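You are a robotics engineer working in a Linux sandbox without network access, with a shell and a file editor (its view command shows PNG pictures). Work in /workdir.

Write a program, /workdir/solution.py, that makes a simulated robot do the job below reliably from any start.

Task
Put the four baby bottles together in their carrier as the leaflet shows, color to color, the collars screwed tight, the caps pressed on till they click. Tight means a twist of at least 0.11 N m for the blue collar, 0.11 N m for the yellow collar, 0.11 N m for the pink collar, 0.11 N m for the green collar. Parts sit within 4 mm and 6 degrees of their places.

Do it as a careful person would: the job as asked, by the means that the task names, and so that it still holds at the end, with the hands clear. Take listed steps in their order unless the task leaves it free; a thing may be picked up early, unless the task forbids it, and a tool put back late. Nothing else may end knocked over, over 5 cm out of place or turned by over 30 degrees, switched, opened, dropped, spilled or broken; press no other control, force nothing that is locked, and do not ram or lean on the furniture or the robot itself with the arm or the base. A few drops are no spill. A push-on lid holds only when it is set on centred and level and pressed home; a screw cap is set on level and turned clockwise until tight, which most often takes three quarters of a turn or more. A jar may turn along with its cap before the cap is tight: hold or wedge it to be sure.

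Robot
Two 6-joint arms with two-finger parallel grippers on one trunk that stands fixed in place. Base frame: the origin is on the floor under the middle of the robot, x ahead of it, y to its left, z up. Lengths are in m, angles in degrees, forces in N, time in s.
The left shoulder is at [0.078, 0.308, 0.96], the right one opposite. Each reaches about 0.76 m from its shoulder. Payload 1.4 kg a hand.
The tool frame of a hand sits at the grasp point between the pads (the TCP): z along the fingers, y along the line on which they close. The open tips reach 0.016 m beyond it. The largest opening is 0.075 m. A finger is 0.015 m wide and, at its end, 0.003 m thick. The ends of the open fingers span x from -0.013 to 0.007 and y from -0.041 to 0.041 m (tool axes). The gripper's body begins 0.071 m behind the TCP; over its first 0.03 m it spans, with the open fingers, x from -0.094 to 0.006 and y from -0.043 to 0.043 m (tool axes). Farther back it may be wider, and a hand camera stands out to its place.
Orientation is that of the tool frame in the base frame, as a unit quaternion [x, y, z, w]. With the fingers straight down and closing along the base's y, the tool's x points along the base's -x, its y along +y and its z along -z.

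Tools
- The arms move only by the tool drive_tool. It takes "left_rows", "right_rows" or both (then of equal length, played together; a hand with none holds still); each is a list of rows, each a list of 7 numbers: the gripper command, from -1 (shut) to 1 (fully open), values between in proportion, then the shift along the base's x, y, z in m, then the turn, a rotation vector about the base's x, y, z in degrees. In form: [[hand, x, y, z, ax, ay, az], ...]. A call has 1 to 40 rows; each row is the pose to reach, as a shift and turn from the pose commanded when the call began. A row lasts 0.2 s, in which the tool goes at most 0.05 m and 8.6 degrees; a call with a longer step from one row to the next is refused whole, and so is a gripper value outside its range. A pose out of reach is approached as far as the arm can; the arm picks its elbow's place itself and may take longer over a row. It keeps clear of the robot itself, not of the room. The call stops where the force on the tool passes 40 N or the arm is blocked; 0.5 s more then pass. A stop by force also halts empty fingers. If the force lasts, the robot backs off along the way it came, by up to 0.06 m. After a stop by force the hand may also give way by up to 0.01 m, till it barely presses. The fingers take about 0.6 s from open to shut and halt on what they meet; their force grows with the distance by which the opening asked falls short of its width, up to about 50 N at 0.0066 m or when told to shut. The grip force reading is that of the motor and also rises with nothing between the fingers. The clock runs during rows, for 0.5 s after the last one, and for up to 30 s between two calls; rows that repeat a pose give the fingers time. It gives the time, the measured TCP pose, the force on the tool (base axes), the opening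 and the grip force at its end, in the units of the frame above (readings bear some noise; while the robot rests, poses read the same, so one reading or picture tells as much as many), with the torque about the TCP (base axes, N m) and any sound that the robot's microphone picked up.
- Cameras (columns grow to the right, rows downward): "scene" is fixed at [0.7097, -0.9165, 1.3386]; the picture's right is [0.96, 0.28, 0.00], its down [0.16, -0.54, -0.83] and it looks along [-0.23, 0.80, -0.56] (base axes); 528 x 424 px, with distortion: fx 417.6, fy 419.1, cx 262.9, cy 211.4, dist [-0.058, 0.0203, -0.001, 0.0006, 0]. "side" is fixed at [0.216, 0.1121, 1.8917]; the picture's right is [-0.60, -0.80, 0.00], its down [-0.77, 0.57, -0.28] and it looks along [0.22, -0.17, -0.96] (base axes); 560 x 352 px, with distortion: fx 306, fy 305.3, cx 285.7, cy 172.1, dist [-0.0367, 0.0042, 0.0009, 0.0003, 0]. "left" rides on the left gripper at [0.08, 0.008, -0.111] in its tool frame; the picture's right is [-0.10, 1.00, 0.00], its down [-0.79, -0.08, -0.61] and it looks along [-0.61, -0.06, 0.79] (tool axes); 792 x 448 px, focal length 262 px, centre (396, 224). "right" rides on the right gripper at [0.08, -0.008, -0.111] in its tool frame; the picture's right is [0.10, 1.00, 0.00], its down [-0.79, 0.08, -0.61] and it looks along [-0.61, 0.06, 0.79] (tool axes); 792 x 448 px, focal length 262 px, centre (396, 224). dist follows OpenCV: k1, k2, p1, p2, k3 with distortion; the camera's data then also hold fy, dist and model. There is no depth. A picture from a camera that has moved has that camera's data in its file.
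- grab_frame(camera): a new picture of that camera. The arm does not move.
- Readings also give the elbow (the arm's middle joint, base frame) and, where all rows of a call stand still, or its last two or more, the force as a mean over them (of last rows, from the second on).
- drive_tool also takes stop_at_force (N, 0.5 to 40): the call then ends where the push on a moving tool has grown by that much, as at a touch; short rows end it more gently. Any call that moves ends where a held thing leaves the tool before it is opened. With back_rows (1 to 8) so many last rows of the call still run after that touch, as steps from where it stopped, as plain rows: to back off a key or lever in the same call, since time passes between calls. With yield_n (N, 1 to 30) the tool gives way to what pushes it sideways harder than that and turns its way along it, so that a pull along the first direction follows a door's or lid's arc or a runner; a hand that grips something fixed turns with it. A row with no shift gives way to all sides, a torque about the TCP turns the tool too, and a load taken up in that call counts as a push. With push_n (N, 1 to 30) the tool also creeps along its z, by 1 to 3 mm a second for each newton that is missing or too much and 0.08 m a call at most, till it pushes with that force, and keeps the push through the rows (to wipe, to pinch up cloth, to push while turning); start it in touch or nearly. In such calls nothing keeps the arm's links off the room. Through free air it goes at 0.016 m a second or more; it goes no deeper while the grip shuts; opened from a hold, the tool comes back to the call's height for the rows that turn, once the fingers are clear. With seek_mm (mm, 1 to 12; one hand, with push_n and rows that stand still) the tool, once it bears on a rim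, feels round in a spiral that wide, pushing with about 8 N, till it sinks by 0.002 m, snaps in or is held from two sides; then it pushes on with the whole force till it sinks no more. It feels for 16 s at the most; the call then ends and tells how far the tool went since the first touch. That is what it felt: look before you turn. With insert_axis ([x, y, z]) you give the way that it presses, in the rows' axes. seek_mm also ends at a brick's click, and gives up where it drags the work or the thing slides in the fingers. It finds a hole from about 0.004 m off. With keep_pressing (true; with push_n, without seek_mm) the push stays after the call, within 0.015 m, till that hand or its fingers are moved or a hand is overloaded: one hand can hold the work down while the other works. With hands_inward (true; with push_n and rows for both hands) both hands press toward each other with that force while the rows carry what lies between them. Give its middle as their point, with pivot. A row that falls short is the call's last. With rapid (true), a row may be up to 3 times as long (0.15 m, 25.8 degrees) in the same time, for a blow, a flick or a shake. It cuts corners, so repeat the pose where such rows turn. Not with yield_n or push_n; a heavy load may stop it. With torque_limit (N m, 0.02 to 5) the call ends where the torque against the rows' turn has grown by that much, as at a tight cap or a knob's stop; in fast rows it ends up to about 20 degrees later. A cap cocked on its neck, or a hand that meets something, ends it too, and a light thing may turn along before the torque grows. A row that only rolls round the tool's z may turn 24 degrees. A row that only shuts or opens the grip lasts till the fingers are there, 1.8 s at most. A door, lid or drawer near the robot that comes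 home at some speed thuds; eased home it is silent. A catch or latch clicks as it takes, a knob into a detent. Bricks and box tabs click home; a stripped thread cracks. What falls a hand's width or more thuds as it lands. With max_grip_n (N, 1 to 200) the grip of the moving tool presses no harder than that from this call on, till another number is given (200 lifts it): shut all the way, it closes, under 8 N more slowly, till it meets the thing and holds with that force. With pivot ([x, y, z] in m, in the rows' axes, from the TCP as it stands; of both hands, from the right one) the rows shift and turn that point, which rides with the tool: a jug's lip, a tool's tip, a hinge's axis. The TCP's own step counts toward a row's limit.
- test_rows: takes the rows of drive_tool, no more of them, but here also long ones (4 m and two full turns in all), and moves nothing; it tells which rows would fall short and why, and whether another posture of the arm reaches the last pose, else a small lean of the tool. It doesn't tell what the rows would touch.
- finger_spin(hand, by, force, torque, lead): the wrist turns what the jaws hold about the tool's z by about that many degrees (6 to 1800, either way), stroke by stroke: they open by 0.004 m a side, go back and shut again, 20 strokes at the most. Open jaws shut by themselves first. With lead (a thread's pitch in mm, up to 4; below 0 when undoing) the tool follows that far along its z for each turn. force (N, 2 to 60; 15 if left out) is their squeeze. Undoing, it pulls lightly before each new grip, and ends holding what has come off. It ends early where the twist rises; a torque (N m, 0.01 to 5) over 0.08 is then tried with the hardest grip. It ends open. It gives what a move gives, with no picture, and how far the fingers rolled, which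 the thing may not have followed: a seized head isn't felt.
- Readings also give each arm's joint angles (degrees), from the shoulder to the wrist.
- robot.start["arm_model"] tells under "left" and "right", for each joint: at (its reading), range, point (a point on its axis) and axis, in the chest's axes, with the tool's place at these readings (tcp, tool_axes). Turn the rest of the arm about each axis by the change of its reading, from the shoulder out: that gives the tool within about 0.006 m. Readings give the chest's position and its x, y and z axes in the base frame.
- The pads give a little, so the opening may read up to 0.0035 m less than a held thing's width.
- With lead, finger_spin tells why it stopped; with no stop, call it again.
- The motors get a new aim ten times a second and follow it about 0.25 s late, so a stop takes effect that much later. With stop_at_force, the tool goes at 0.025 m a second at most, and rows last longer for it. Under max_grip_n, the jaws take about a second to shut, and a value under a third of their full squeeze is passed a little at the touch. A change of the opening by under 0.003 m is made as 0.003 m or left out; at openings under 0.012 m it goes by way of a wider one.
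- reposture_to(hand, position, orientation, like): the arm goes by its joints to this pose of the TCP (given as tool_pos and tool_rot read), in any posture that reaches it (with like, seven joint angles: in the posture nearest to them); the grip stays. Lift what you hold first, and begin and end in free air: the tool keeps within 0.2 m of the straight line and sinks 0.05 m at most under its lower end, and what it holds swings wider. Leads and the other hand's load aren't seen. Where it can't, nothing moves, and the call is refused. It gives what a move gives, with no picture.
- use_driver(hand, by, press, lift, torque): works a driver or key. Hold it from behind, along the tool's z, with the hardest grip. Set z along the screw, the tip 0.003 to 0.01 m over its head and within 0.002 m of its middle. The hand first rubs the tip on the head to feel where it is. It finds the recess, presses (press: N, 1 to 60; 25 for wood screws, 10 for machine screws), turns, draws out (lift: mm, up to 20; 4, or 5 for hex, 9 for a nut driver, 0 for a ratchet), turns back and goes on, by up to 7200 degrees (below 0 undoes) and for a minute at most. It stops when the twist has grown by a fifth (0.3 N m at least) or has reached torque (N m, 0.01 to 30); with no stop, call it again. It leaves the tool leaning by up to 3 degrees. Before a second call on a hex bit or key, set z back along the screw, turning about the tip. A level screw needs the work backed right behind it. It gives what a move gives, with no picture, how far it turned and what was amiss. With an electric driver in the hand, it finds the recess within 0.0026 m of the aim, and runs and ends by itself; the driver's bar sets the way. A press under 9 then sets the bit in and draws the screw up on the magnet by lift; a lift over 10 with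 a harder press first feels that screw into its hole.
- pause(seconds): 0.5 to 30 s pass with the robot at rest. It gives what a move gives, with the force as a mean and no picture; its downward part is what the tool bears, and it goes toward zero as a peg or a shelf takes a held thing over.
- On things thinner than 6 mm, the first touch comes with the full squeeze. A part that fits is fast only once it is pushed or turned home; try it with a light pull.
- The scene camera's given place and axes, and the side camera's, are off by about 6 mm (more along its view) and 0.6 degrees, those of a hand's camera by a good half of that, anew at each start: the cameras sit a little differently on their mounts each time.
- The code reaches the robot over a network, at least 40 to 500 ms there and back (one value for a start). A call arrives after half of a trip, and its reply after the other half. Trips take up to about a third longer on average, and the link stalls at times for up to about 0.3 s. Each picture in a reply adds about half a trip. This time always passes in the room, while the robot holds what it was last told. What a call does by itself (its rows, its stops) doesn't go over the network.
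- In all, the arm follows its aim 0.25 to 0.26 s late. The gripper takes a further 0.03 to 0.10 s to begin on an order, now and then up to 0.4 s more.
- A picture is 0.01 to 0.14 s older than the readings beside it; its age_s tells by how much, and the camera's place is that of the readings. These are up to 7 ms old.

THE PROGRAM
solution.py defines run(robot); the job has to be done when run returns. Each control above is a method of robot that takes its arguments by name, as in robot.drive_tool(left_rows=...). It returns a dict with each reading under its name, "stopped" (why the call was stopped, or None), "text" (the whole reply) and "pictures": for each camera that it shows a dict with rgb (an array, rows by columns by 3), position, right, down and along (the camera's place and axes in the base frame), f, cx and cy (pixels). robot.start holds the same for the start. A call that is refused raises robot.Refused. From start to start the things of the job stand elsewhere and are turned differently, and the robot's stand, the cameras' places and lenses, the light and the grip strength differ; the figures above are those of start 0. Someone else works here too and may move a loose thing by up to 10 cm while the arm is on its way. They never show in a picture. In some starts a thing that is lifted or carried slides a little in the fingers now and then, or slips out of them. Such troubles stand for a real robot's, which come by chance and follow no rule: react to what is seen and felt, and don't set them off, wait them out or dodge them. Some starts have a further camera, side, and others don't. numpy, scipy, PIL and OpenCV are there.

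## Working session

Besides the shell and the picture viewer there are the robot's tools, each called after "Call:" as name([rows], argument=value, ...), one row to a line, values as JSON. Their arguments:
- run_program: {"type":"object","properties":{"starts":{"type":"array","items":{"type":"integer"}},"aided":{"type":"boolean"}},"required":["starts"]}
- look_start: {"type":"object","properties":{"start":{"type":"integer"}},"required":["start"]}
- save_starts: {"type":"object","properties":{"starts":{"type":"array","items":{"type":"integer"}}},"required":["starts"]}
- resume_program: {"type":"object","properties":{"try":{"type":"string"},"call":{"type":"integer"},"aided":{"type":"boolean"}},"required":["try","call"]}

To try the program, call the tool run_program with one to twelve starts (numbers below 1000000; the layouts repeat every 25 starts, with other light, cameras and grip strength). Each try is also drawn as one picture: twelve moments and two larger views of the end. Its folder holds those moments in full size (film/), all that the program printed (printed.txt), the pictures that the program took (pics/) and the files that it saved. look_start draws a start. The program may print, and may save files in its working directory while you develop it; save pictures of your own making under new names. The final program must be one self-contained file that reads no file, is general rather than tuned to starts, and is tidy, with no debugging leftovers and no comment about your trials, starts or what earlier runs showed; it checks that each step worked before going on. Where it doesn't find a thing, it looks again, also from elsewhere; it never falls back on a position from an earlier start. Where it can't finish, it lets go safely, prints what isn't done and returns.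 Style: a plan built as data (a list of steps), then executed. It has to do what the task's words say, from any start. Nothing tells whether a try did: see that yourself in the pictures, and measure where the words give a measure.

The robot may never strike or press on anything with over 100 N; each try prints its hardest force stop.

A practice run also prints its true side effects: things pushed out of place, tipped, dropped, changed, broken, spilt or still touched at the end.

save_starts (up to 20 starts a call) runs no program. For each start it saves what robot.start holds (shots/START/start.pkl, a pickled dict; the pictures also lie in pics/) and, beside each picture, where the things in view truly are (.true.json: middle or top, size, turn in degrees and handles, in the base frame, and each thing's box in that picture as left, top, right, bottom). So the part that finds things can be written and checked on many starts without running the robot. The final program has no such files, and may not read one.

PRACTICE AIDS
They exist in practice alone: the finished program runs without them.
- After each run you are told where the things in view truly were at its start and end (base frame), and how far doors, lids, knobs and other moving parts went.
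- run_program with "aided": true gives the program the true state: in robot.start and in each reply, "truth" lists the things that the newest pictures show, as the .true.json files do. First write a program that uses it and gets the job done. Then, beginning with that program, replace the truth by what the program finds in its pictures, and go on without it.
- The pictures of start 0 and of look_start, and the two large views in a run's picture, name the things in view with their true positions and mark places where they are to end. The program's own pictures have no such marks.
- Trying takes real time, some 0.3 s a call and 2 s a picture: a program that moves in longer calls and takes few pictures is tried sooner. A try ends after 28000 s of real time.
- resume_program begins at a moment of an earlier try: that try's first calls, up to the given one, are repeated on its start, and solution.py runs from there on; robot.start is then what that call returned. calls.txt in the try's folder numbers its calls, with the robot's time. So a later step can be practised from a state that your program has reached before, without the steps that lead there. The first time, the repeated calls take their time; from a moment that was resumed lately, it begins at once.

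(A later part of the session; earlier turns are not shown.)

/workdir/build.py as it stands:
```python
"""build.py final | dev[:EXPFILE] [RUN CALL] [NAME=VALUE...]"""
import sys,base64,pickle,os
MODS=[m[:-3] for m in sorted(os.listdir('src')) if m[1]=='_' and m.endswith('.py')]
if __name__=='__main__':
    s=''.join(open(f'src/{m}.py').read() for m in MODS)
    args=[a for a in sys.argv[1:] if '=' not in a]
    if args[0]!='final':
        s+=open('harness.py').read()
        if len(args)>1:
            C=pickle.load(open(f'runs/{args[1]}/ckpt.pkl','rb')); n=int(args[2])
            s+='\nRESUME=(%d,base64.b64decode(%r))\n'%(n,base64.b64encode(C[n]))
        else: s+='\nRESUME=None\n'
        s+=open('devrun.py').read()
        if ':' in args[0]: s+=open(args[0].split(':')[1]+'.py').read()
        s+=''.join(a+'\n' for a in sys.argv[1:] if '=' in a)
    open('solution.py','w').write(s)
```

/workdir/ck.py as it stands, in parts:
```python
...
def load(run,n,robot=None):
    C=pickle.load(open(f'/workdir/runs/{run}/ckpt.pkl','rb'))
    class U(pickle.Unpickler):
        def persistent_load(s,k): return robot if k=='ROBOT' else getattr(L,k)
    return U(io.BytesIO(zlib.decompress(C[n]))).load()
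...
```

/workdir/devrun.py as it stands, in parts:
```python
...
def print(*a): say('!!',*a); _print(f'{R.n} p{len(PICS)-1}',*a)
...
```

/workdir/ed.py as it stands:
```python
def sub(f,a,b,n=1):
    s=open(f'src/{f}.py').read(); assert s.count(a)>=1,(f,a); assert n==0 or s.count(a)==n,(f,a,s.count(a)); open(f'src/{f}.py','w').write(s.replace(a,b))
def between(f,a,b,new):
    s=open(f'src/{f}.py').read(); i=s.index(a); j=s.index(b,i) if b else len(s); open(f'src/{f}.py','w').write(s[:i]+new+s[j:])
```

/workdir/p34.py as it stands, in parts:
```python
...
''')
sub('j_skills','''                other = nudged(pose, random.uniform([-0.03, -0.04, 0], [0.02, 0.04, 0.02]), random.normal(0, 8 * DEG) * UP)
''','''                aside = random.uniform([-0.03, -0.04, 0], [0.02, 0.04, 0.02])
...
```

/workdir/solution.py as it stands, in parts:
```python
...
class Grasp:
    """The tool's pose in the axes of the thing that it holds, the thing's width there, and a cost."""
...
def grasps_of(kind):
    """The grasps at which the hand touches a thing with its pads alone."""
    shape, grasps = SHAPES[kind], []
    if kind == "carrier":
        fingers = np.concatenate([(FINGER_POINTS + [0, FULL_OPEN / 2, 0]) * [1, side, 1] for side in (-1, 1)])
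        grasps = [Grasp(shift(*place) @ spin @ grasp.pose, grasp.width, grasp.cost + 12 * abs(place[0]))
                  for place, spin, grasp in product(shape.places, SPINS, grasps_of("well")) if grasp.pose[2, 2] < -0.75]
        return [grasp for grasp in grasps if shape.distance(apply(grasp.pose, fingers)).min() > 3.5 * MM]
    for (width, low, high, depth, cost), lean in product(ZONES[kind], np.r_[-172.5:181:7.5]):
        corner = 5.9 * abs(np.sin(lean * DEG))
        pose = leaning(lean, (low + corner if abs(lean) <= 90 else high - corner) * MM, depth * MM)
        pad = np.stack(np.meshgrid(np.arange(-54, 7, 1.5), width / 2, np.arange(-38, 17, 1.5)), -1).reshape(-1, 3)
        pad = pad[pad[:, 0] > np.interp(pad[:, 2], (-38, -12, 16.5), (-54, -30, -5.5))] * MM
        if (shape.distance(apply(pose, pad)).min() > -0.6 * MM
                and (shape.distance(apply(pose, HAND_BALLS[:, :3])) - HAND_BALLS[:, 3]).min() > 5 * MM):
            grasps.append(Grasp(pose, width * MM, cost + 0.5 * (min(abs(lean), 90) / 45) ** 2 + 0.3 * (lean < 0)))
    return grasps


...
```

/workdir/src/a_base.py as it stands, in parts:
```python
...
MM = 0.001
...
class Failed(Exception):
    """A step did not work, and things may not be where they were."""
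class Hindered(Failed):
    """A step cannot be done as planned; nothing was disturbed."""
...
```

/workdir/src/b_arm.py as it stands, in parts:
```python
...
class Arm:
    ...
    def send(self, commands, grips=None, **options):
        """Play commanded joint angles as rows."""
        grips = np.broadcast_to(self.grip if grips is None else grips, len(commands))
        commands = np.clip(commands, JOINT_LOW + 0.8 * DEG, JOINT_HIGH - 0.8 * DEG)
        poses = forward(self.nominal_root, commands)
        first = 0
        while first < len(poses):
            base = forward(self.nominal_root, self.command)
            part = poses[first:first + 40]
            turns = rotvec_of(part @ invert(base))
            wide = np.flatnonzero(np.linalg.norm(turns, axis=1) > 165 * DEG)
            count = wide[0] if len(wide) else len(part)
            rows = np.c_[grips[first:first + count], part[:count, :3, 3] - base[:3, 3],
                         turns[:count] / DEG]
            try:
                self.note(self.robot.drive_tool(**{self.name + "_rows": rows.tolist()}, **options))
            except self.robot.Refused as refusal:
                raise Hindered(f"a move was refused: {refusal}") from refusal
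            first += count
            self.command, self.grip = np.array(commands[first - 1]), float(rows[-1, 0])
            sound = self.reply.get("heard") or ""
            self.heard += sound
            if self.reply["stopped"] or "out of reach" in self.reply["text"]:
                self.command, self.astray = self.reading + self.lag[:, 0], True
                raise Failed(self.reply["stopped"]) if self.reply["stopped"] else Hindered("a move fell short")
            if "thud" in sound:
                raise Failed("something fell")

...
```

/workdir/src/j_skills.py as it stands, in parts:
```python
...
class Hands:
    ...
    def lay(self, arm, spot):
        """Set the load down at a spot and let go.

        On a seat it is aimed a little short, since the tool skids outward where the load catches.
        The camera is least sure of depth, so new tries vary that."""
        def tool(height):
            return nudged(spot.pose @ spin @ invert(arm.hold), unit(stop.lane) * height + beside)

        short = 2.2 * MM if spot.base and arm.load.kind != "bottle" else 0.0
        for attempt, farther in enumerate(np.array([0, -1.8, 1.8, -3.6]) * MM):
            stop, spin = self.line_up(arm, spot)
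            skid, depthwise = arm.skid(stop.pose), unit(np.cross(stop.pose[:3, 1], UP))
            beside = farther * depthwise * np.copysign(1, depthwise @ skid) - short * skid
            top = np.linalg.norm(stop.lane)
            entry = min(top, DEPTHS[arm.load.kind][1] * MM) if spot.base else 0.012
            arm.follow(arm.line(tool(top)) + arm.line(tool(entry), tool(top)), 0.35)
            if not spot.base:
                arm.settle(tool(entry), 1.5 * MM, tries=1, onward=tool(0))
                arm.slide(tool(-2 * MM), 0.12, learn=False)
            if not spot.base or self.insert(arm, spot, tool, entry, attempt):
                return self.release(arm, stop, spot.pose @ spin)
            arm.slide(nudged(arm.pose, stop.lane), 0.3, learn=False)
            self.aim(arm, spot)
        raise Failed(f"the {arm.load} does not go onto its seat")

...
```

```bash
cd /workdir; cat ed.py; cat harness.py devrun.py; cat ck.py
```

```text
def sub(f,a,b,n=1):
    s=open(f'src/{f}.py').read(); assert s.count(a)>=1,(f,a); assert n==0 or s.count(a)==n,(f,a,s.count(a)); open(f'src/{f}.py','w').write(s.replace(a,b))
def between(f,a,b,new):
    s=open(f'src/{f}.py').read(); i=s.index(a); j=s.index(b,i) if b else len(s); open(f'src/{f}.py','w').write(s[:i]+new+s[j:])

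# ---- dev harness
import pickle,time,io,zlib,base64
np.set_printoptions(precision=1,suppress=True,linewidth=170)
PICS=[];REPLIES=[];CKPT={};DETAIL=[]
def dumps(obj):
    G=globals()
    class P(pickle.Pickler):
        def persistent_id(s,o):
            if type(o).__name__ in('Spy','FakeRobot','Robot'): return 'ROBOT'
            if isinstance(o,type) and G.get(o.__name__) is o and o.__module__==Thing.__module__: return o.__name__
    b=io.BytesIO(); P(b).dump(obj); return zlib.compress(b.getvalue(),1)
def loads(data,robot):
    G=globals()
    class U(pickle.Unpickler):
        def persistent_load(s,n): return robot if n=='ROBOT' else G[n]
    return U(io.BytesIO(zlib.decompress(data))).load()

class Spy:
    def __init__(s,r,n=0): s.r=r; s.start=r.start; s.Refused=r.Refused; s.n=n; s.truth=r.start.get('truth',[]); s.t=0
    def __getattr__(s,name):
        def f(**k):
            s.n+=1; o=getattr(s.r,name)(**k)
            if o.get('truth'): s.truth=o['truth']
            if name!='grab_frame':
                s.t=o.get('time_s',s.t); o.pop('pictures',None)
                REPLIES.append((s.n,name,k,{a:b for a,b in o.items() if a!='truth'}))
                extra=[l for l in o['text'].split('\n') if not l.startswith(('left_','right_','time_s','chest','stops so far')) and 'joints allow a turn' not in l]
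                if any(extra): say('   ##',' | '.join(extra)[:300])
            return o
        return f
R=H=None; _print=print
def say(*a): DETAIL.append(f'{R.n} t{R.t:.0f} p{len(PICS)-1} '+' '.join(map(str,a)))
def print(*a): say('!!',*a); _print(f'{R.n} p{len(PICS)-1}',*a)
def true_of(th):
    c=[t for t in R.truth if th.kind in t['name'].split()[-1] and (th.colour not in COLOURS or th.colour in t['name'])]
    if not c or th.pose is None: return ''
    m=th.middle+(th.kind=='carrier')*.015*UP; t=min(c,key=lambda t:np.linalg.norm(m-t['centre'])); d=(m-t['centre'])*1e3
    return f" T{d} tilt {th.tilt/DEG:.0f}/{t['tilt']}" if np.linalg.norm(d)<40 or th.colour in COLOURS else ' T?'
def wrap(cls,name):
    def deco(g):
        f=getattr(cls,name); setattr(cls,name,lambda *a,**k:g(f,*a,**k))
    return deco
def snap(): return [(t.kind,t.colour,t.pose.copy()) for t in H.world.things if t.pose is not None]
@wrap(Arm,'look')
def _(f,a):
    v=f(a); PICS.append(dict(hand=a.name,angles=v.angles,opening=v.opening,pose=v.pose,mount=a.mount,note='',things=[],n=R.n,truth=R.truth,focal=v.focal,all=snap(),fits=[])); return v
@wrap(Workplace,'fit')
def _(f,w,th,views,leeway,moves):
    t0=time.process_time(); o=f(w,th,views,leeway,moves); new=replace(th,pose=o.pose); held=any(a.load is th for a in w.arms); P=PICS[-1]
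    R3=views[0].tool[:3,:3].T if held else np.eye(3)
    say(f"   {'hold' if held else 'sight'} {th} s{o.support:.2f} n{o.edges} p{paint_match(new,views,w.standing(th))[0]:.2f} d{R3@(new.middle-th.middle)*1e3} a{angle_between(new.pose[:3,2],th.pose[:3,2])/DEG:.1f}"+true_of(new)+(' MULTI' if time.process_time()-t0>.25 else ''))
    P['fits'].append(dict(thing=(th.kind,th.colour,th.pose.copy()),riders=[(t.kind,t.colour,t.pose.copy()) for t in w.riders(th)],pose=o.pose,support=o.support,held=held))
    P['things']+=[(t.kind,t.colour,o.pose@invert(th.pose)@t.pose) for t in [th,*w.riders(th)]]; P['note']+=f'{th.kind[:3]}{o.support:.2f} '; return o
@wrap(Workplace,'sits')
def _(f,w,part,colour,views,*l):
    o=f(w,part,colour,views,*l); seat=w.seat(part.kind,colour,part in w.fast).pose; tr=replace(part,pose=seat); O=w.standing(part); V=best_views(tr,views,O,6)
    fit=fit_edges(tr,V,O,[2*MM]*3+[3*DEG]*3,3,9); tr.pose=fit.pose; miss=apply(invert(seat)@fit.pose,part.shape.middle)-part.shape.middle
    say(f'   sits {part} {o} s{fit.support:.2f} n{fit.edges} miss{miss*1e3} a{angle_between(fit.pose[:3,2],seat[:3,2])/DEG:.1f}'+true_of(tr))
    PICS[-1]['things'].insert(0,(part.kind,part.colour,fit.pose)); PICS[-1]['note']+=f'sits{o}'; return o
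@wrap(Workplace,'locate')
def _(f,w,views):
    lost=[t for t in w.things if t.pose is None]; f(w,views)
    say('located',[f'{t} {"NONE" if t.pose is None else np.round(t.middle*1e3)}' for t in lost if len(lost)<15 or t.pose is None])
@wrap(Workplace,'refit')
def _(f,w,th,views):
    m=th.middle; o=f(w,th,views)
    if len(views)<6 or not o: say(f'   refit {th} {o} d{(th.middle-m)*1e3}'+true_of(th))
    return o
@wrap(Arm,'shut')
def _(f,a,force): f(a,force); say(f'   shut {a.opening*1e3:.1f} f{a.reply[a.name+"_grasp_force"]} z{a.pose[2,3]*1e3:.1f}')
@wrap(Arm,'bear')
def _(f,a,P,F): f(a,P,F); say(f'   bear {np.reshape(F,(-1,3))[-1]} F{a.force} Mz{a.moment[2]:.2f} d{(a.pose[:3,3]-P[-1][:3,3])*1e3}')
@wrap(Arm,'slide')
def _(f,a,goal,speed=.5,**k):
    f(a,goal,speed,**k)
    if speed<.16: say(f'   slid miss{(a.pose[:3,3]-goal[:3,3])*1e3} F{a.force}')
@wrap(Hands,'take')
def _(f,h,m): say(f'  take {m.thing} {m.arm.name} cost{m.cost:.1f} w{m.grasp.width*1e3:.0f} lean{np.arctan2(m.grasp.pose[0,2],-m.grasp.pose[2,2])/DEG:.0f} at{m.thing.middle*1e3} tilt{m.thing.tilt/DEG:.0f} lane{m.stop.lane*1e3} open{m.stop.opening*1e3:.0f}'); f(h,m)
@wrap(Hands,'lay')
def _(f,h,a,spot): say(f'  lay {a.load} at{spot.pose[:3,3]*1e3}'); f(h,a,spot)
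@wrap(Hands,'insert')
def _(f,h,a,spot,*r):
    o=f(h,a,spot,*r); m=invert(spot.pose)@a.pose@a.hold
    say(f'   inserted {a.load.kind} {o} rise{m[2,3]*1e3:.1f} aside{np.hypot(*m[:2,3])*1e3:.1f} tilt{angle_between(m[:3,2],UP)/DEG:.1f}'); return o
def ckpt(h,label): CKPT[R.n]=dumps(h); say('CKPT',label)
for _n in('fetch','put','screw','press','inspect'):
    @wrap(Hands,_n)
    def _(f,h,*a,_n=_n):
        ckpt(h,' '.join((_n,*a)))
        if R.n>=STOP_AT or (_n,*a[:1]) == STOP_STEP: raise KeyboardInterrupt
        f(h,*a)
@wrap(Hands,'get_clear')
def _(f,h): say('CLEAR'); f(h)
@wrap(Hands,'survey')
def _(f,h):
    say('SURVEY')
    if h.surveys>=MAX_SURVEYS: raise KeyboardInterrupt
    return f(h)
STOP_AT=1500; MAX_SURVEYS=4; STOP_STEP=None; EXPERIMENT=AFTER=None
_run=run; _init=Hands.__init__
def run(robot):
    global R,H
    R=Spy(robot,RESUME[0] if RESUME else 0)
    def init(h,r):
        global H
        H=h
        if RESUME: h.__dict__.update(loads(RESUME[1],R).__dict__); Hands.explore=lambda *a:None; Hands.fetch=Hands.fetch if RESUME[0]<62 else Hands.explore
        else: _init(h,r)
    Hands.__init__=init
    try: EXPERIMENT(Hands(R)) if EXPERIMENT else (_run(R),AFTER and AFTER(H))
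    except KeyboardInterrupt: pass
    finally:
        _print(f'calls {R.n} t{R.t:.0f} cpu {time.process_time():.0f}')
        pickle.dump((PICS,REPLIES),open('log.pkl','wb')); pickle.dump(CKPT,open('ckpt.pkl','wb')); open('detail.txt','w').write('\n'.join(DETAIL)+'\n')
"""load checkpoints offline: L,H=load('026_start102',604)"""
import pickle,io,zlib,types,sys,os
import numpy as np
np.set_printoptions(precision=1,suppress=True,linewidth=190)
def lib():
    m=types.ModuleType('lib'); sys.modules['lib']=m
    for f in sorted(os.listdir('/workdir/src')):
        if f[1]=='_' and f.endswith('.py'): exec(compile(open('/workdir/src/'+f).read(),'/workdir/src/'+f,'exec'),m.__dict__)
    return m
L=lib()
def load(run,n,robot=None):
    C=pickle.load(open(f'/workdir/runs/{run}/ckpt.pkl','rb'))
    class U(pickle.Unpickler):
        def persistent_load(s,k): return robot if k=='ROBOT' else getattr(L,k)
    return U(io.BytesIO(zlib.decompress(C[n]))).load()
def log(run): return pickle.load(open(f'/workdir/runs/{run}/log.pkl','rb'))
```

```bash
cd /workdir; ls runs | tail -30; ls runs/033_start193; cat runs/033_start193/printed.txt | tail -30; cat around.py
```

```text
030_start126
030_start131
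030_start139
031_start126
031_start131
031_start139
032_start147
032_start148
032_start149
032_start151
032_start154
032_start156
032_start157
032_start158
032_start159
032_start164
032_start166
032_start171
033_start175
033_start177
033_start178
033_start180
033_start185
033_start186
033_start187
033_start188
033_start190
033_start192
033_start193
033_start194
calls.txt
ckpt.pkl
detail.txt
film
film.png
log.pkl
pics
printed.txt
solution.py
367 p109 Could not screw the blue collar: a move fell short.
582 p136 Could not screw the blue collar: the blue bottle is not where it was.
838 p209 All four bottles are put together.
PULL blue pressed ([809], [895]) ([820], [906])
calls 848 t1753 cpu 114
import sys
run,a,b=sys.argv[1],int(sys.argv[2]),int(sys.argv[3])
import re
for l in open(f'runs/{run}/detail.txt'):
    if l.strip() and l.split()[0].isdigit() and a<=int(l.split()[0])<=b: print(re.sub(r' +',' ',l.rstrip())[:190])
```

```bash
cd /workdir; cat > e4.py <<'E'
from ed import *
sub('b_arm','''            if self.reply["stopped"] or "out of reach" in self.reply["text"]:
                self.command, self.astray = self.reading + self.lag[:, 0], True
                raise Failed(self.reply["stopped"]) if self.reply["stopped"] else Hindered("a move fell short")
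''','''            behind = np.linalg.norm(poses[first - 1, :3, 3] - self.reply[self.name + "_tool_pos"])
            lost = behind > 40 * MM and np.linalg.norm(self.force) < 9
            trouble = self.reply["stopped"] or lost and "the arm is not where it was sent"
            if trouble or "out of reach" in self.reply["text"]:
                self.command, self.astray = self.reading + self.lag[:, 0], True
                raise Failed(trouble) if trouble else Hindered("a move fell short")
''')
sub('j_skills','''        short = 2.2 * MM if spot.base and arm.load.kind != "bottle" else 0.0
''','''        short = 2.2 * MM if spot.base and arm.load.kind in ("tube", "nipple", "collar") else 0.0
''')
sub('j_skills','''        On a seat it is aimed a little short, since the tool skids outward where the load catches.
''','''        On a bottle's neck it is aimed a little short, since the tool skids outward where the load catches.
''')
E
python e4.py; python around.py 033_start193 355 385; cat t63.py | head -60
```

```text
355 t712 p109 bear [ -0. -0. -20.] F[ 1.8 1.2 18.1] Mz0.01 d[-0.3 -1. -3.9]
356 t714 p109 bear [ -0. -0. -20.] F[ 0.2 -0.5 18.6] Mz0.02 d[-1.6 -0.8 -4.2]
357 t716 p109 bear [-0. -0. -0.] F[1.2 0.8 0.1] Mz-0.01 d[ 0.2 0.1 -2.3]
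361 t727 p109 shut 47.9 f58.9 z880.0
362 t729 p109 bear [ -0. -0. -20.] F[ 0.5 -0.1 21.8] Mz0.05 d[-1.2 -1.1 -1.5]
363 t732 p109 bear [ -0. -0. -20.] F[-2.2 -1. 21.3] Mz0.15 d[-2.4 0.5 -1.8]
364 t735 p109 bear [ -3. 5.2 -28. ] F[ 1.7 -4.7 27.9] Mz0.23 d[-5.8 2.9 -6.2]
365 t738 p109 bear [ -3. 5.2 -28. ] F[-4.6 -2.8 0.1] Mz0.04 d[-0.1 9.1 2.1]
366 t740 p109 bear [ -3. 5.2 -28. ] F[-3.9 -0.7 0.8] Mz0.13 d[-5.9 10.5 2.5]
367 t741 p109 ## right hand out of reach, approached as far as the arm can: row 3 (row 3: joint 4 at its end (1 is at the shoulder); short by 0.001 m and 6.0 degrees)
367 t741 p109 !! Could not screw the blue collar: a move fell short.
367 t741 p109 CLEAR
369 t744 p109 CKPT put collar yellow
369 t744 p109 take yellow collar right cost2.4 w48 lean-15 at[ 245.2 -276. 756.2] tilt17 lane[ 0. 0. 88.] open58
371 t749 p110 sight yellow collar s0.61 n223 p1.01 d[2. 0.5 0.9] a0.8 T[0.2 0.6 1.1] tilt 17/18
374 t755 p110 slid miss[-0.9 -1.5 -0.8] F[0.2 1.4 1.9]
375 t757 p110 shut 47.5 f15.3 z765.4
377 t760 p111 hold yellow collar s0.57 n207 p0.88 d[-0.6 -0.2 1.6] a2.7 T[-1. -0.4 -0.3] tilt 17/17
377 t760 p111 lay yellow collar at[360.6 -4.6 862.8]
379 t766 p112 hold yellow collar s0.59 n205 p0.92 d[-0.5 0.2 0.5] a0.8 T[-1.5 0.6 0.4] tilt 0/2
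379 t766 p112 sight yellow bottle s0.54 n177 p0.60 d[-11.9 -3.3 1.1] a0.4 T[-0. 3.1 0.8] tilt 0/0 MULTI
381 t768 p113 hold yellow collar s0.60 n206 p0.90 d[-0.5 0. 0.7] a0.1 T[-2.2 1.4 0.4] tilt 0/2
381 t768 p113 sight yellow bottle s0.58 n161 p0.76 d[-1.8 0. 0.4] a0.4 T[-1.8 3.1 1.2] tilt 0/0
383 t771 p114 hold yellow collar s0.61 n204 p0.88 d[-0.4 0. 0.4] a0.2 T[-1.3 1. 0.7] tilt 1/2
383 t771 p114 sight yellow bottle s0.60 n147 p0.48 d[ 0.2 -0.1 -0.3] a0.9 T[-1.5 3. 0.9] tilt 1/0
from ck import *
from lib import *
import glob,re
np.set_printoptions(precision=1,suppress=True,linewidth=200)
KIND=sys.argv[1]
rows=[]
for run in sorted(glob.glob('runs/03[2-9]_start*')):
    run=run[5:]; C=pickle.load(open(f'runs/{run}/ckpt.pkl','rb')); P,R=log(run); RR={n:(nm,k,o) for n,nm,k,o in R}
    H=load(run,sorted(C)[1]); arms={a.name:a for a in H.arms}
    lines=open(f'runs/{run}/detail.txt').read().split('\n'); kind=None; k=0
    for i,l in enumerate(lines):
        if ' take ' in l: w=l.split(); kind=w[5]; colour=w[4]; hand=w[6]; lean=int(re.search(r'lean(\S+)',l)[1]); lay=False; k=0
        if ' lay ' in l: lay=True
        if kind==KIND and lay and 'slid' in l and any('inserted' in x for x in lines[i+1:i+4]):
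            n=int(l.split()[0]); p=int(l.split()[2][1:]); pic=P[p]; miss=np.array(re.search(r'miss\[(.*?)\]',l)[1].split(),float); k+=1
            ins=[x for x in lines[i+1:i+4] if 'inserted' in x][0].split(None,5)[5]
            held=[f for f in pic['fits'] if f['held']][-1]; base=[f for f in pic['fits'] if not f['held']]
            tr=[t for t in pic['truth'] if KIND in t['name'].split()[-1]]; m=apply(held['pose'],SHAPES[KIND].middle)
            t=min(tr,key=lambda t:np.linalg.norm(m-t['centre']),default=None)
            arm=arms[hand]; tool=pic['pose']@invert(pic['mount']); sk=arm.skid(tool); out=unit(sk); side=np.cross(UP,out)
            d=None
            if t is not None and np.linalg.norm(m-t['centre'])<.015:
                below=[u for u in pic['truth'] if u is not t and np.hypot(*(np.array(u['centre'])-m)[:2])<.015 and u['centre'][2]<m[2]]
                top=max(below,key=lambda u:u['centre'][2])
                arm.note(RR[max(x for x in RR if x<pic['n'])][2]); p0=np.array(arm.reply[hand+'_tool_pos']); p1=np.array(RR[max(x for x in RR if x<n)][2][hand+'_tool_pos'])
                e=(np.array(t['centre'])+p1-p0-top['centre'])*1e3; d=np.array([e@out,e@side])
            rows.append((lean,run[:3],run[-3:],colour,k,np.linalg.norm(sk).round(2),d,np.array([miss@out,miss@side,miss[2]-4]),base[-1]['thing'][0] if base else '',ins))
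for r in sorted(rows,key=lambda r:r[:3]):
    if r[6] is not None or '-a' in sys.argv: print(*r)
for run in sorted({r[1] for r in rows}):
    for lo,hi in ((-90,-1),(0,10),(11,25),(26,90)):
        q=[r for r in rows if r[1]==run and lo<=r[0]<=hi and r[4]==1]
        if q: print(run,lo,hi,len(q),'stirred',sum(r[7][2]>2.2 for r in q),'False',sum(r[9].startswith('False') for r in q),'mean miss',np.mean([r[7] for r in q],0))
```

```bash
cd /workdir; for s in 175 177 178 180 185 186 187 188 190 192 194; do echo == $s; grep -v PULL runs/033_start$s/printed.txt; done
```

```text
== 175
96 p37 Could not put the yellow bottle: no grasp brings the bottle to its seat.
136 p49 Could not put the yellow bottle: no grasp brings the bottle to its seat.
136 p49 Could not put the yellow bottle: no grasp brings the bottle to its seat.
153 p53 Could not put the yellow bottle: the yellow bottle is not where it was.
806 p206 All four bottles are put together.
calls 816 t1528 cpu 111
== 177
233 p78 Could not put the green tube: the teal tube lies a little differently.
314 p101 Could not put the pink nipple: the beige nipple is not where it was.
724 p183 Could not press the blue cap: the blue cap did not click and has to be set on anew.
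823 p211 Could not put the pink cap: the pink cap does not go onto its seat.
961 p261 All four bottles are put together.
calls 980 t1809 cpu 138
== 178
246 p81 Could not put the green tube: no grasp brings the tube to its seat.
785 p188 All four bottles are put together.
calls 795 t1849 cpu 86
== 180
297 p96 Could not put the yellow nipple: the fingers did not get hold of the beige nipple.
809 p196 All four bottles are put together.
calls 819 t1828 cpu 86
== 185
592 p146 Could not put the green collar: the green collar does not sit right.
874 p226 All four bottles are put together.
calls 884 t1920 cpu 107
== 186
746 p185 All four bottles are put together.
calls 756 t1578 cpu 83
== 187
105 p39 Could not put the yellow bottle: stopped in row 5 (left hand): the held thing left the tool; the commanded pose is now the measured one.
826 p212 All four bottles are put together.
calls 836 t1620 cpu 96
== 188
60 p27 Could not fetch the carrier: the carrier cannot be brought within reach.
60 p27 Could not fetch the carrier: the carrier cannot be brought within reach.
60 p27 Could not fetch the carrier: the carrier cannot be brought within reach.
169 p58 Could not put the blue tube: the fingers did not get hold of the teal tube.
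221 p74 Could not put the green tube: the teal tube does not show in the fingers as it should.
821 p212 All four bottles are put together.
calls 831 t1522 cpu 192
== 190
315 p101 Could not put the pink nipple: the beige nipple does not show in the fingers as it should.
821 p211 All four bottles are put together.
calls 841 t1610 cpu 110
== 192
217 p74 Could not put the green tube: the teal tube cannot be set down as it is held.
794 p203 All four bottles are put together.
calls 824 t1884 cpu 96
== 194
217 p72 Could not put the green tube: no grasp brings the tube to its seat.
217 p72 Could not put the green tube: no grasp brings the tube to its seat.
471 p122 Could not put the pink collar: the pink collar is not where it was.
799 p206 All four bottles are put together.
calls 809 t1686 cpu 86
```

```bash
cd /workdir; cat > t64.py <<'E'
import pickle,glob,numpy as np
for run in sorted(glob.glob('runs/03[2-3]_start*')):
    P,R=pickle.load(open(run+'/log.pkl','rb')); cmd={}; out=[]; prev=None
    for n,name,k,o in R:
        if name=='reposture_to': cmd[k['hand']]=np.array(k['position']); continue
        if name!='drive_tool': continue
        h='left' if 'left_rows' in k else 'right'; p=np.array(o[h+'_tool_pos'])
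        if h not in cmd or o['stopped'] or 'out of reach' in o['text']: cmd[h]=p; continue
        cmd[h]=cmd[h]+k[h+'_rows'][-1][1:4]
        out.append((round(np.linalg.norm(cmd[h]-p)*1e3),round(np.linalg.norm(o[h+'_ft_force']),1),n))
    low=sorted([x for x in out if x[1]<9],reverse=True)[:3]
    print(run[5:],low)
E
python t64.py
```

```text
032_start147 [(27, np.float64(3.4), 382), (22, np.float64(5.1), 67), (17, np.float64(2.2), 178)]
032_start148 [(18, np.float64(5.6), 67), (16, np.float64(4.2), 494), (15, np.float64(3.5), 421)]
032_start149 [(22, np.float64(6.6), 67), (21, np.float64(3.2), 252), (20, np.float64(6.0), 424)]
032_start151 [(26, np.float64(4.1), 336), (24, np.float64(3.9), 345), (20, np.float64(6.9), 68)]
032_start154 [(21, np.float64(4.5), 68), (17, np.float64(3.9), 327), (17, np.float64(3.9), 70)]
032_start156 [(23, np.float64(6.3), 68), (17, np.float64(4.1), 564), (16, np.float64(2.4), 235)]
032_start157 [(21, np.float64(5.6), 193), (20, np.float64(8.4), 324), (19, np.float64(1.2), 143)]
032_start158 [(30, np.float64(6.7), 288), (29, np.float64(3.0), 325), (27, np.float64(6.4), 505)]
032_start159 [(24, np.float64(7.3), 408), (18, np.float64(5.4), 66), (16, np.float64(2.3), 396)]
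032_start164 [(18, np.float64(5.1), 68), (18, np.float64(2.8), 140), (15, np.float64(5.4), 70)]
032_start166 [(19, np.float64(6.2), 211), (19, np.float64(4.7), 68), (16, np.float64(4.1), 682)]
032_start171 [(30, np.float64(3.9), 320), (24, np.float64(5.2), 67), (20, np.float64(3.6), 121)]
033_start175 [(28, np.float64(5.6), 67), (21, np.float64(1.9), 534), (20, np.float64(3.8), 69)]
033_start177 [(20, np.float64(3.2), 426), (19, np.float64(6.5), 819), (18, np.float64(5.8), 797)]
033_start178 [(27, np.float64(5.0), 68), (22, np.float64(4.5), 105), (21, np.float64(5.1), 70)]
033_start180 [(24, np.float64(4.0), 371), (20, np.float64(4.8), 750), (20, np.float64(4.7), 728)]
033_start185 [(21, np.float64(8.3), 67), (21, np.float64(6.1), 103), (21, np.float64(5.8), 765)]
033_start186 [(24, np.float64(5.5), 66), (17, np.float64(2.6), 143), (16, np.float64(3.3), 245)]
033_start187 [(21, np.float64(7.4), 69), (19, np.float64(2.2), 103), (17, np.float64(3.3), 703)]
033_start188 [(29, np.float64(4.5), 67), (24, np.float64(5.6), 69), (16, np.float64(4.5), 642)]
033_start190 [(21, np.float64(4.4), 68), (21, np.float64(4.3), 319), (16, np.float64(5.9), 70)]
033_start192 [(16, np.float64(7.0), 357), (16, np.float64(5.8), 67), (15, np.float64(2.6), 216)]
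033_start193 [(89, np.float64(4.0), 366), (88, np.float64(5.4), 365), (21, np.float64(5.6), 368)]
033_start194 [(26, np.float64(5.0), 67), (18, np.float64(3.4), 250), (18, np.float64(3.1), 104)]
```

```bash
cd /workdir; cat > e4.py <<'E'
from ed import *
between('b_arm','''            behind = np.linalg''','''            if "thud" in sound''','''            stopped, short = self.reply["stopped"], "out of reach" in self.reply["text"]
            behind = np.linalg.norm(poses[first - 1, :3, 3] - self.reply[self.name + "_tool_pos"])
            if stopped or short or behind > 48 * MM and np.linalg.norm(self.force) < 9:
                self.command, self.astray = self.reading + self.lag[:, 0], True
                if short and not stopped:
                    raise Hindered("a move fell short")
                raise Failed(stopped or "the arm is not where it was sent")
            if "thud" in sound''')
E
python e4.py; sed -n '/def send/,/def resync/p' src/b_arm.py; python around.py 033_start185 575 597; python around.py 033_start175 136 156
```

```text
    def send(self, commands, grips=None, **options):
        """Play commanded joint angles as rows."""
        grips = np.broadcast_to(self.grip if grips is None else grips, len(commands))
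        commands = np.clip(commands, JOINT_LOW + 0.8 * DEG, JOINT_HIGH - 0.8 * DEG)
        poses = forward(self.nominal_root, commands)
        first = 0
        while first < len(poses):
            base = forward(self.nominal_root, self.command)
            part = poses[first:first + 40]
            turns = rotvec_of(part @ invert(base))
            wide = np.flatnonzero(np.linalg.norm(turns, axis=1) > 165 * DEG)
            count = wide[0] if len(wide) else len(part)
            rows = np.c_[grips[first:first + count], part[:count, :3, 3] - base[:3, 3],
                         turns[:count] / DEG]
            try:
                self.note(self.robot.drive_tool(**{self.name + "_rows": rows.tolist()}, **options))
            except self.robot.Refused as refusal:
                raise Hindered(f"a move was refused: {refusal}") from refusal
            first += count
            self.command, self.grip = np.array(commands[first - 1]), float(rows[-1, 0])
            sound = self.reply.get("heard") or ""
            self.heard += sound
            stopped, short = self.reply["stopped"], "out of reach" in self.reply["text"]
            behind = np.linalg.norm(poses[first - 1, :3, 3] - self.reply[self.name + "_tool_pos"])
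            if stopped or short or behind > 48 * MM and np.linalg.norm(self.force) < 9:
                self.command, self.astray = self.reading + self.lag[:, 0], True
                if short and not stopped:
                    raise Hindered("a move fell short")
                raise Failed(stopped or "the arm is not where it was sent")
            if "thud" in sound            if "thud" in sound:
                raise Failed("something fell")

    def resync(self):
575 t1271 p139 hold green collar s0.58 n176 p0.79 d[-0.4 -0.2 1.9] a1.8
575 t1271 p139 lay green collar at[326.6 -17.4 862.7]
577 t1275 p140 hold green collar s0.59 n176 p0.78 d[-0.6 0.1 0.7] a0.2
577 t1275 p140 sight green bottle s0.60 n231 p0.93 d[ 0.6 0.7 -0. ] a0.3 T[-0.7 0.2 -0.5] tilt 0/0
579 t1278 p141 hold green collar s0.57 n155 p0.79 d[-0.4 0. 0.8] a2.2
579 t1278 p141 sight green bottle s0.69 n144 p0.94 d[-0.4 -0.3 1.6] a0.3 T[-1.1 -0.1 1.1] tilt 0/0
582 t1284 p141 slid miss[-0.2 1.2 5.9] F[2.7 1. 5.9]
583 t1284 p142 hold green collar s0.59 n113 p0.87 d[-0.7 0.1 1.4] a2.2
583 t1284 p142 sight green bottle s0.72 n146 p0.87 d[-1. 0.6 -0. ] a0.3 T[-2.1 0.5 1. ] tilt 0/0
583 t1284 p142 inserted collar True rise1.7 aside1.2 tilt2.4
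586 t1289 p143 sight green bottle s0.67 n143 p0.88 d[ 0.1 -0.8 -0.2] a0.1 T[-2. -0.3 0.8] tilt 0/0
586 t1289 p143 sits green collar False s0.63 n153 miss[ 0.2 -0.4 2. ] a7.3
588 t1292 p144 sight green bottle s0.67 n289 p0.86 d[ 0.6 0.5 -1. ] a0.2 T[-1.3 0.2 -0.2] tilt 0/0
588 t1292 p144 sits green collar False s0.59 n316 miss[ 0.1 -0.2 2. ] a6.3
590 t1297 p145 sight green bottle s0.67 n434 p0.86 d[-0.1 -0.4 0.3] a0.2 T[-1.4 -0.2 0.1] tilt 0/0
590 t1297 p145 sits green collar False s0.58 n480 miss[ 0.2 -0.3 2.2] a7.3
592 t1301 p146 sight green bottle s0.68 n576 p0.93 d[ 0. 0.1 -1. ] a0.3 T[-1.4 -0.1 -0.9] tilt 0/0
592 t1301 p146 sits green collar False s0.60 n620 miss[ 0.2 -0.3 2.4] a7.7
592 t1301 p146 !! Could not put the green collar: the green collar does not sit right.
592 t1301 p146 CLEAR
592 t1301 p146 SURVEY
136 t248 p49 sight white carrier s0.62 n528 p0.38 d[-0.6 -0. -1.4] a0.9 T[-1.6 -0.9 1. ] tilt 1/0
136 t248 p49 sits green bottle True s0.77 n201 miss[-0.4 2. -0.1] a0.5 T[-0.7 -0.2 0.5] tilt 0/0
136 t248 p49 CKPT put bottle yellow
136 t248 p49 !! Could not put the yellow bottle: no grasp brings the bottle to its seat.
136 t248 p49 CLEAR
136 t248 p49 CKPT put bottle yellow
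136 t248 p49 !! Could not put the yellow bottle: no grasp brings the bottle to its seat.
136 t248 p49 CLEAR
136 t248 p49 CKPT put bottle yellow
136 t248 p49 take yellow bottle left cost6.7 w53 lean142 at[757.7 158.4 766.4] tilt90 lane[ 0. 0. 144.] open69
138 t256 p50 sight yellow bottle s0.68 n100 p0.97 d[-5.3 0.4 -2. ] a1.5 T[-5.6 0.8 -2.6] tilt 91/90
141 t262 p50 slid miss[ 0.8 -0.8 -0.6] F[-1.1 -0.6 1.3]
143 t267 p50 shut 52.9 f9.6 z767.8
145 t270 p51 hold yellow bottle s0.67 n35 p0.92 d[-3.5 0.2 4.9] a3.3 T[ 0.6 1.7 -2.3] tilt 89/91
145 t270 p51 lay yellow bottle at[520. -29.1 766.4]
147 t274 p52 hold yellow bottle s0.75 n35 p0.92 d[-0.5 -0. 0.6] a0.0 T[ 0.2 -1.6 0.7] tilt 90/93
150 t280 p52 slid miss[-0.2 0.7 0.9] F[-1.5 -0.1 2.6]
153 t283 p53 sight yellow bottle s0.16 n137 p0.42 d[-3.2 -2.2 1.6] a2.0 T[30.8 -4.2 1. ] tilt 88/90
153 t283 p53 !! Could not put the yellow bottle: the yellow bottle is not where it was.
153 t283 p53 CLEAR
153 t283 p53 SURVEY
```

```bash
cd /workdir; python around.py 033_start188 205 226; echo; python around.py 033_start190 303 320; echo; python around.py 033_start192 205 226
```

```text
206 t361 p69 sits teal tube False s0.69 n37 miss[ 1.2 -0.2 -1. ] a1.4 T[-1.2 -0.2 -0. ] tilt 1/0
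208 t363 p70 sight pink bottle s0.66 n143 p0.96 d[ 1.2 0.5 -0.3] a0.1 T[-0.8 0.1 0.1] tilt 0/0
208 t363 p70 sits teal tube True s0.56 n135 miss[-0.5 -0. -2.8] a0.7 T[ 0.5 -1.4 -2.2] tilt 1/0
208 t363 p70 CKPT put tube green
208 t363 p70 take teal tube left cost0.8 w20 lean45 at[563.2 258.5 754.4] tilt85 lane[ 0. 0. 40.] open36
210 t368 p71 sight teal tube s0.75 n166 p0.99 d[ 1.5 0.2 -1.2] a0.5 T[-0.3 -0.2 -1.7] tilt 85/86
213 t372 p71 slid miss[ 3.9 -2.7 2.8] F[0.1 0. 1.9]
215 t376 p71 shut 18.4 f7.7 z762.2
217 t378 p72 hold teal tube s0.80 n155 p0.96 d[-0.4 -1.2 0.5] a1.8 T[ 0.5 1.5 -2. ] tilt 86/86
217 t378 p72 lay teal tube at[294. 168.4 769.5]
219 t385 p73 hold teal tube s0.74 n155 p0.96 d[-0.1 0. 0. ] a0.3 T[-0.1 -1.5 -0.8] tilt 0/0
219 t385 p73 sight white carrier s0.50 n684 p0.60 d[ 1. -0.7 -0.8] a0.1 T[-6.5 -2.9 -0.7] tilt 0/0 MULTI
221 t389 p74 hold teal tube s0.28 n100 p0.55 d[-0.2 -1.1 -3.1] a1.0 T[ 18.3 -18.2 -8.1] tilt 2/33 MULTI
221 t389 p74 !! Could not put the green tube: the teal tube does not show in the fingers as it should.
221 t389 p74 CLEAR
222 t391 p74 shut 18.6 f8.1 z918.0
226 t402 p74 slid miss[ 0.3 0. -0.7] F[-4.1 0.6 1.1]

304 t549 p98 sight yellow bottle s0.54 n165 p0.95 d[ 0.2 -0.9 -1.2] a0.6 T[-0.6 -1.3 -1.2] tilt 1/0
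304 t549 p98 sits beige nipple True s0.54 n126 miss[-1.9 -0. 0.5] a1.0 T[-1.3 -1.4 -0.6] tilt 0/0
304 t549 p98 CKPT put nipple pink
304 t549 p98 take beige nipple right cost2.2 w11 lean52 at[ 581.2 -179.4 767.6] tilt29 lane[ 0. 0. 32.] open27
306 t553 p99 sight beige nipple s0.58 n121 p1.01 d[-0.6 0.3 -1.1] a0.4 T[-2.4 -0.1 -0.5] tilt 28/30
309 t558 p99 slid miss[-2.7 0.4 2.2] F[-1.6 -0.7 0.6]
311 t562 p99 shut 10.8 f4.7 z792.8
313 t563 p100 hold beige nipple s0.39 n106 p0.52 d[ 17.6 0.4 -18.2] a26.1 T[-30.3 2.1 8.4] tilt 54/34 MULTI
313 t563 p100 lay beige nipple at[377.1 69.4 869.8]
315 t570 p101 hold beige nipple s0.27 n116 p0.91 d[-15.2 -2.3 10.9] a4.1 T[-9.9 -7.4 -6.4] tilt 4/22 MULTI
315 t570 p101 !! Could not put the pink nipple: the beige nipple does not show in the fingers as it should.
315 t570 p101 CLEAR
316 t572 p101 shut 10.8 f5.2 z959.6
319 t581 p101 slid miss[10. 2.5 8.2] F[0.1 1. 4.2]

207 t458 p71 sits teal tube False s0.70 n40 miss[-0.3 -0.1 -0.7] a1.2 T[-1.2 -0.9 1.5] tilt 1/0
209 t462 p72 sight pink bottle s0.56 n144 p0.94 d[ 0.2 0.6 -0.1] a0.1 T[-0.8 -0.7 1.6] tilt 0/0
209 t462 p72 sits teal tube True s0.52 n133 miss[ 1. 0.4 -2.1] a0.6 T[-0.1 -1.5 0.1] tilt 1/0
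209 t462 p72 CKPT put tube green
209 t462 p72 take teal tube left cost3.6 w20 lean90 at[514.1 270.5 756.2] tilt88 lane[ 0. 0. 48.] open36
211 t466 p73 sight teal tube s0.73 n122 p0.76 d[-0.9 -0. -0.2] a0.7 T[-2.8 -0.5 0.1] tilt 88/87
214 t473 p73 slid miss[0.9 0.4 1.7] F[-0.7 0.1 0.9]
215 t476 p73 shut 18.4 f10.6 z764.2
217 t478 p74 hold teal tube s0.60 n100 p0.42 d[-1. -0.2 -3.3] a5.6 T[-2. 0.1 3.4] tilt 94/88
217 t478 p74 lay teal tube at[380.8 -67.3 769.7]
217 t478 p74 !! Could not put the green tube: the teal tube cannot be set down as it is held.
217 t478 p74 CLEAR
218 t480 p74 shut 18.4 f10.3 z809.3
221 t487 p74 slid miss[-0.8 0.7 0.1] F[-4.4 0.9 0.7]
223 t491 p74 SURVEY
```

```bash
cd /workdir; cat > e4.py <<'E'
from ed import *
sub('b_arm','''            if "thud" in sound            if "thud" in sound:''','''            if "thud" in sound:''')
sub('h_moves','''            grasps.append(Grasp(pose, width * MM, cost + 0.5 * (min(abs(lean), 90) / 45) ** 2 + 0.3 * (lean < 0)))
''','''            hidden = (lean < 0) * (1.0 if kind == "cap" else 0.3)
            grasps.append(Grasp(pose, width * MM, cost + 0.5 * (min(abs(lean), 90) / 45) ** 2 + hidden))
''')
E
python e4.py; export OMP_NUM_THREADS=1; (python dry.py 0 3 6 9 > tmp/dry_a.txt 2>&1 &  python dry.py 12 20 27 33 > tmp/dry_b.txt 2>&1; wait); cat tmp/dry_a.txt tmp/dry_b.txt | cut -c1-200; python build.py final; python -m pyflakes solution.py 2>/dev/null; wc solution.py; awk 'length>120' solution.py | wc -l
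```

```text
L16 cpu12 t1187 calls435 looks143:  [ carL0.5 ->0.33,0.01 t0] botL1.1/60° botL0.0 botL0.0 botL0.1/23° tubL0.0 tubL0.7/45° tubR2.8/-22°/w36 [ tubL2.9/98°/w36 ->0.34,0.29 t82] tubL0.4/38° nipR0.1/23° ni
L1 cpu14 t1212 calls442 looks147:  [ carL0.5 ->0.31,-0.03 t0] botL0.2/23° [ botL2.1/135° ->0.47,0.05 t90] botR0.9/-38° botL2.0/68° botL0.0 tubL0.8/52° tubR0.9/-38° tubR1.1/-30° [ tubL5.5/-75°/w8 ->0.3
L4 cpu19 t1233 calls457 looks147:  [ carR0.5 ->0.36,-0.04 t0] botL2.3/68°/w37 botL0.0 botL1.9/60° botL0.4/38° tubR1.4/60° tubL6.0/-22° [ tubL3.2/-105°/w36 ->0.37,0.35 t82] tubR0.9/-38° [ tubL7.4/105°/
L7 cpu11 t1143 calls423 looks139:  botL0.0 botL0.1 botL0.9/45° botR0.7/52° tubR1.3/-45° tubL0.4/38° tubL3.8/-60°/w36 [ tubL5.4/113°/w8 ->0.30,0.22 t82] tubL0.7/52° nipR0.0 nipR0.0 nipR0.0 nipR1.9/38°/
L10 cpu19 t1271 calls461 looks151:  [ carL0.6 ->0.39,0.09 t0] botL0.0 [ botL2.5/135° ->0.28,0.64 t90] botL1.1/60° botL0.0 botL0.0 tubL0.7/45° tubL1.8/38° [ tubL3.3/113°/w36 ->0.42,0.39 t82] tubL0.5/38
L19 cpu13 t1170 calls434 looks143:  [ carR0.5 ->0.39,-0.09 t0] botL0.0 botL0.4/38° botL0.1/23° botL1.2/52° tubL0.6/45° tubL1.1/38° tubR1.8/45°/w36 !!put green tube: no grasp brings tube to !! !!put gr
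L3 cpu22 t1244 calls461 looks151:  [ carR0.8/27° ->0.44,0.05 t0] botL1.8/75° [ botL4.6/135° ->0.33,0.59 t90] botL1.1/52° botL0.0 botL0.1 tubL0.9/60° tubL1.4/75° [ tubL2.9/120°/w36 ->0.32,0.15 t82] tub
L19 cpu13 t1182 calls435 looks143:  [ carR0.5 ->0.39,-0.11 t0] botL0.0 botL0.4/38° botL0.2/30° botL1.3/52° tubL0.6/45° tubL1.1/38° tubR1.8/45°/w36 !!put green tube: no grasp brings tube to !! !!put gr
  2512  15825 129494 solution.py
0
```

```bash
cd /workdir; cat tmp/dry_a.txt tmp/dry_b.txt | awk '{n=length($0); print substr($0, n-130)}'; mkdir -p bak/src_034 && cp src/*.py bak/src_034/; cp solution.py bak/final_034.py; grep -n "import\|open(" solution.py
```

```text
1.0/-22° SL240/0 colR0.1/23° SL234/0 colR0.0 SR234/0 capR0.2/23° capR0.4/38° capR0.0 capR0.0 !!All four bottles are put together.!!
R0.0 SR240/0 colR0.0 SR240/0 colR0.1 SL240/0 colR0.1 SL246/0 capR0.0 capR0.1 capR0.0 capR0.1 !!All four bottles are put together.!!
R0.0 SL240/0 colR0.0 SL240/0 colR0.1 SR234/0 colR0.0 SR234/0 capR0.0 capR0.1 capR0.0 capR0.0 !!All four bottles are put together.!!
SL240/0 colR1.8/-38° SR240/0 colR0.1 SR240/0 colR0.6 SR240/0 capR0.1 capR0.0 capR0.0 capR0.0 !!All four bottles are put together.!!
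/38° SL240/0 colR0.1/23° SL240/0 colR0.0 SL240/0 capR0.7/52° capR0.3/38° capR1.0 capR0.1/23° !!All four bottles are put together.!!
R0.0 SR234/0 colR0.3/30° SR240/0 colR0.0 SR240/0 capR0.1/23° capR0.5/45° capR0.0 capR0.2/30° !!All four bottles are put together.!!
SL234/8 colR0.5/38° SL228/8 colR1.3/52° SL198/15 capR0.0 capR0.4/38° capR0.4/38° capR0.7/52° !!All four bottles are put together.!!
R0.0 SR234/0 colR0.3/30° SR234/0 colR0.0 SR240/0 capR0.1/23° capR0.5/45° capR0.0 capR0.2/30° !!All four bottles are put together.!!
3:from collections import Counter
4:from contextlib import suppress
5:from dataclasses import dataclass, field, replace
6:from functools import cache
7:from itertools import combinations, groupby, islice, product
8:from operator import attrgetter, itemgetter
10:import cv2
11:import numpy as np
12:from scipy.cluster.hierarchy import DisjointSet
13:from scipy.linalg import block_diag
14:from scipy.ndimage import gaussian_filter
15:from scipy.spatial import ConvexHull, KDTree
16:from scipy.spatial.transform import Rotation
```

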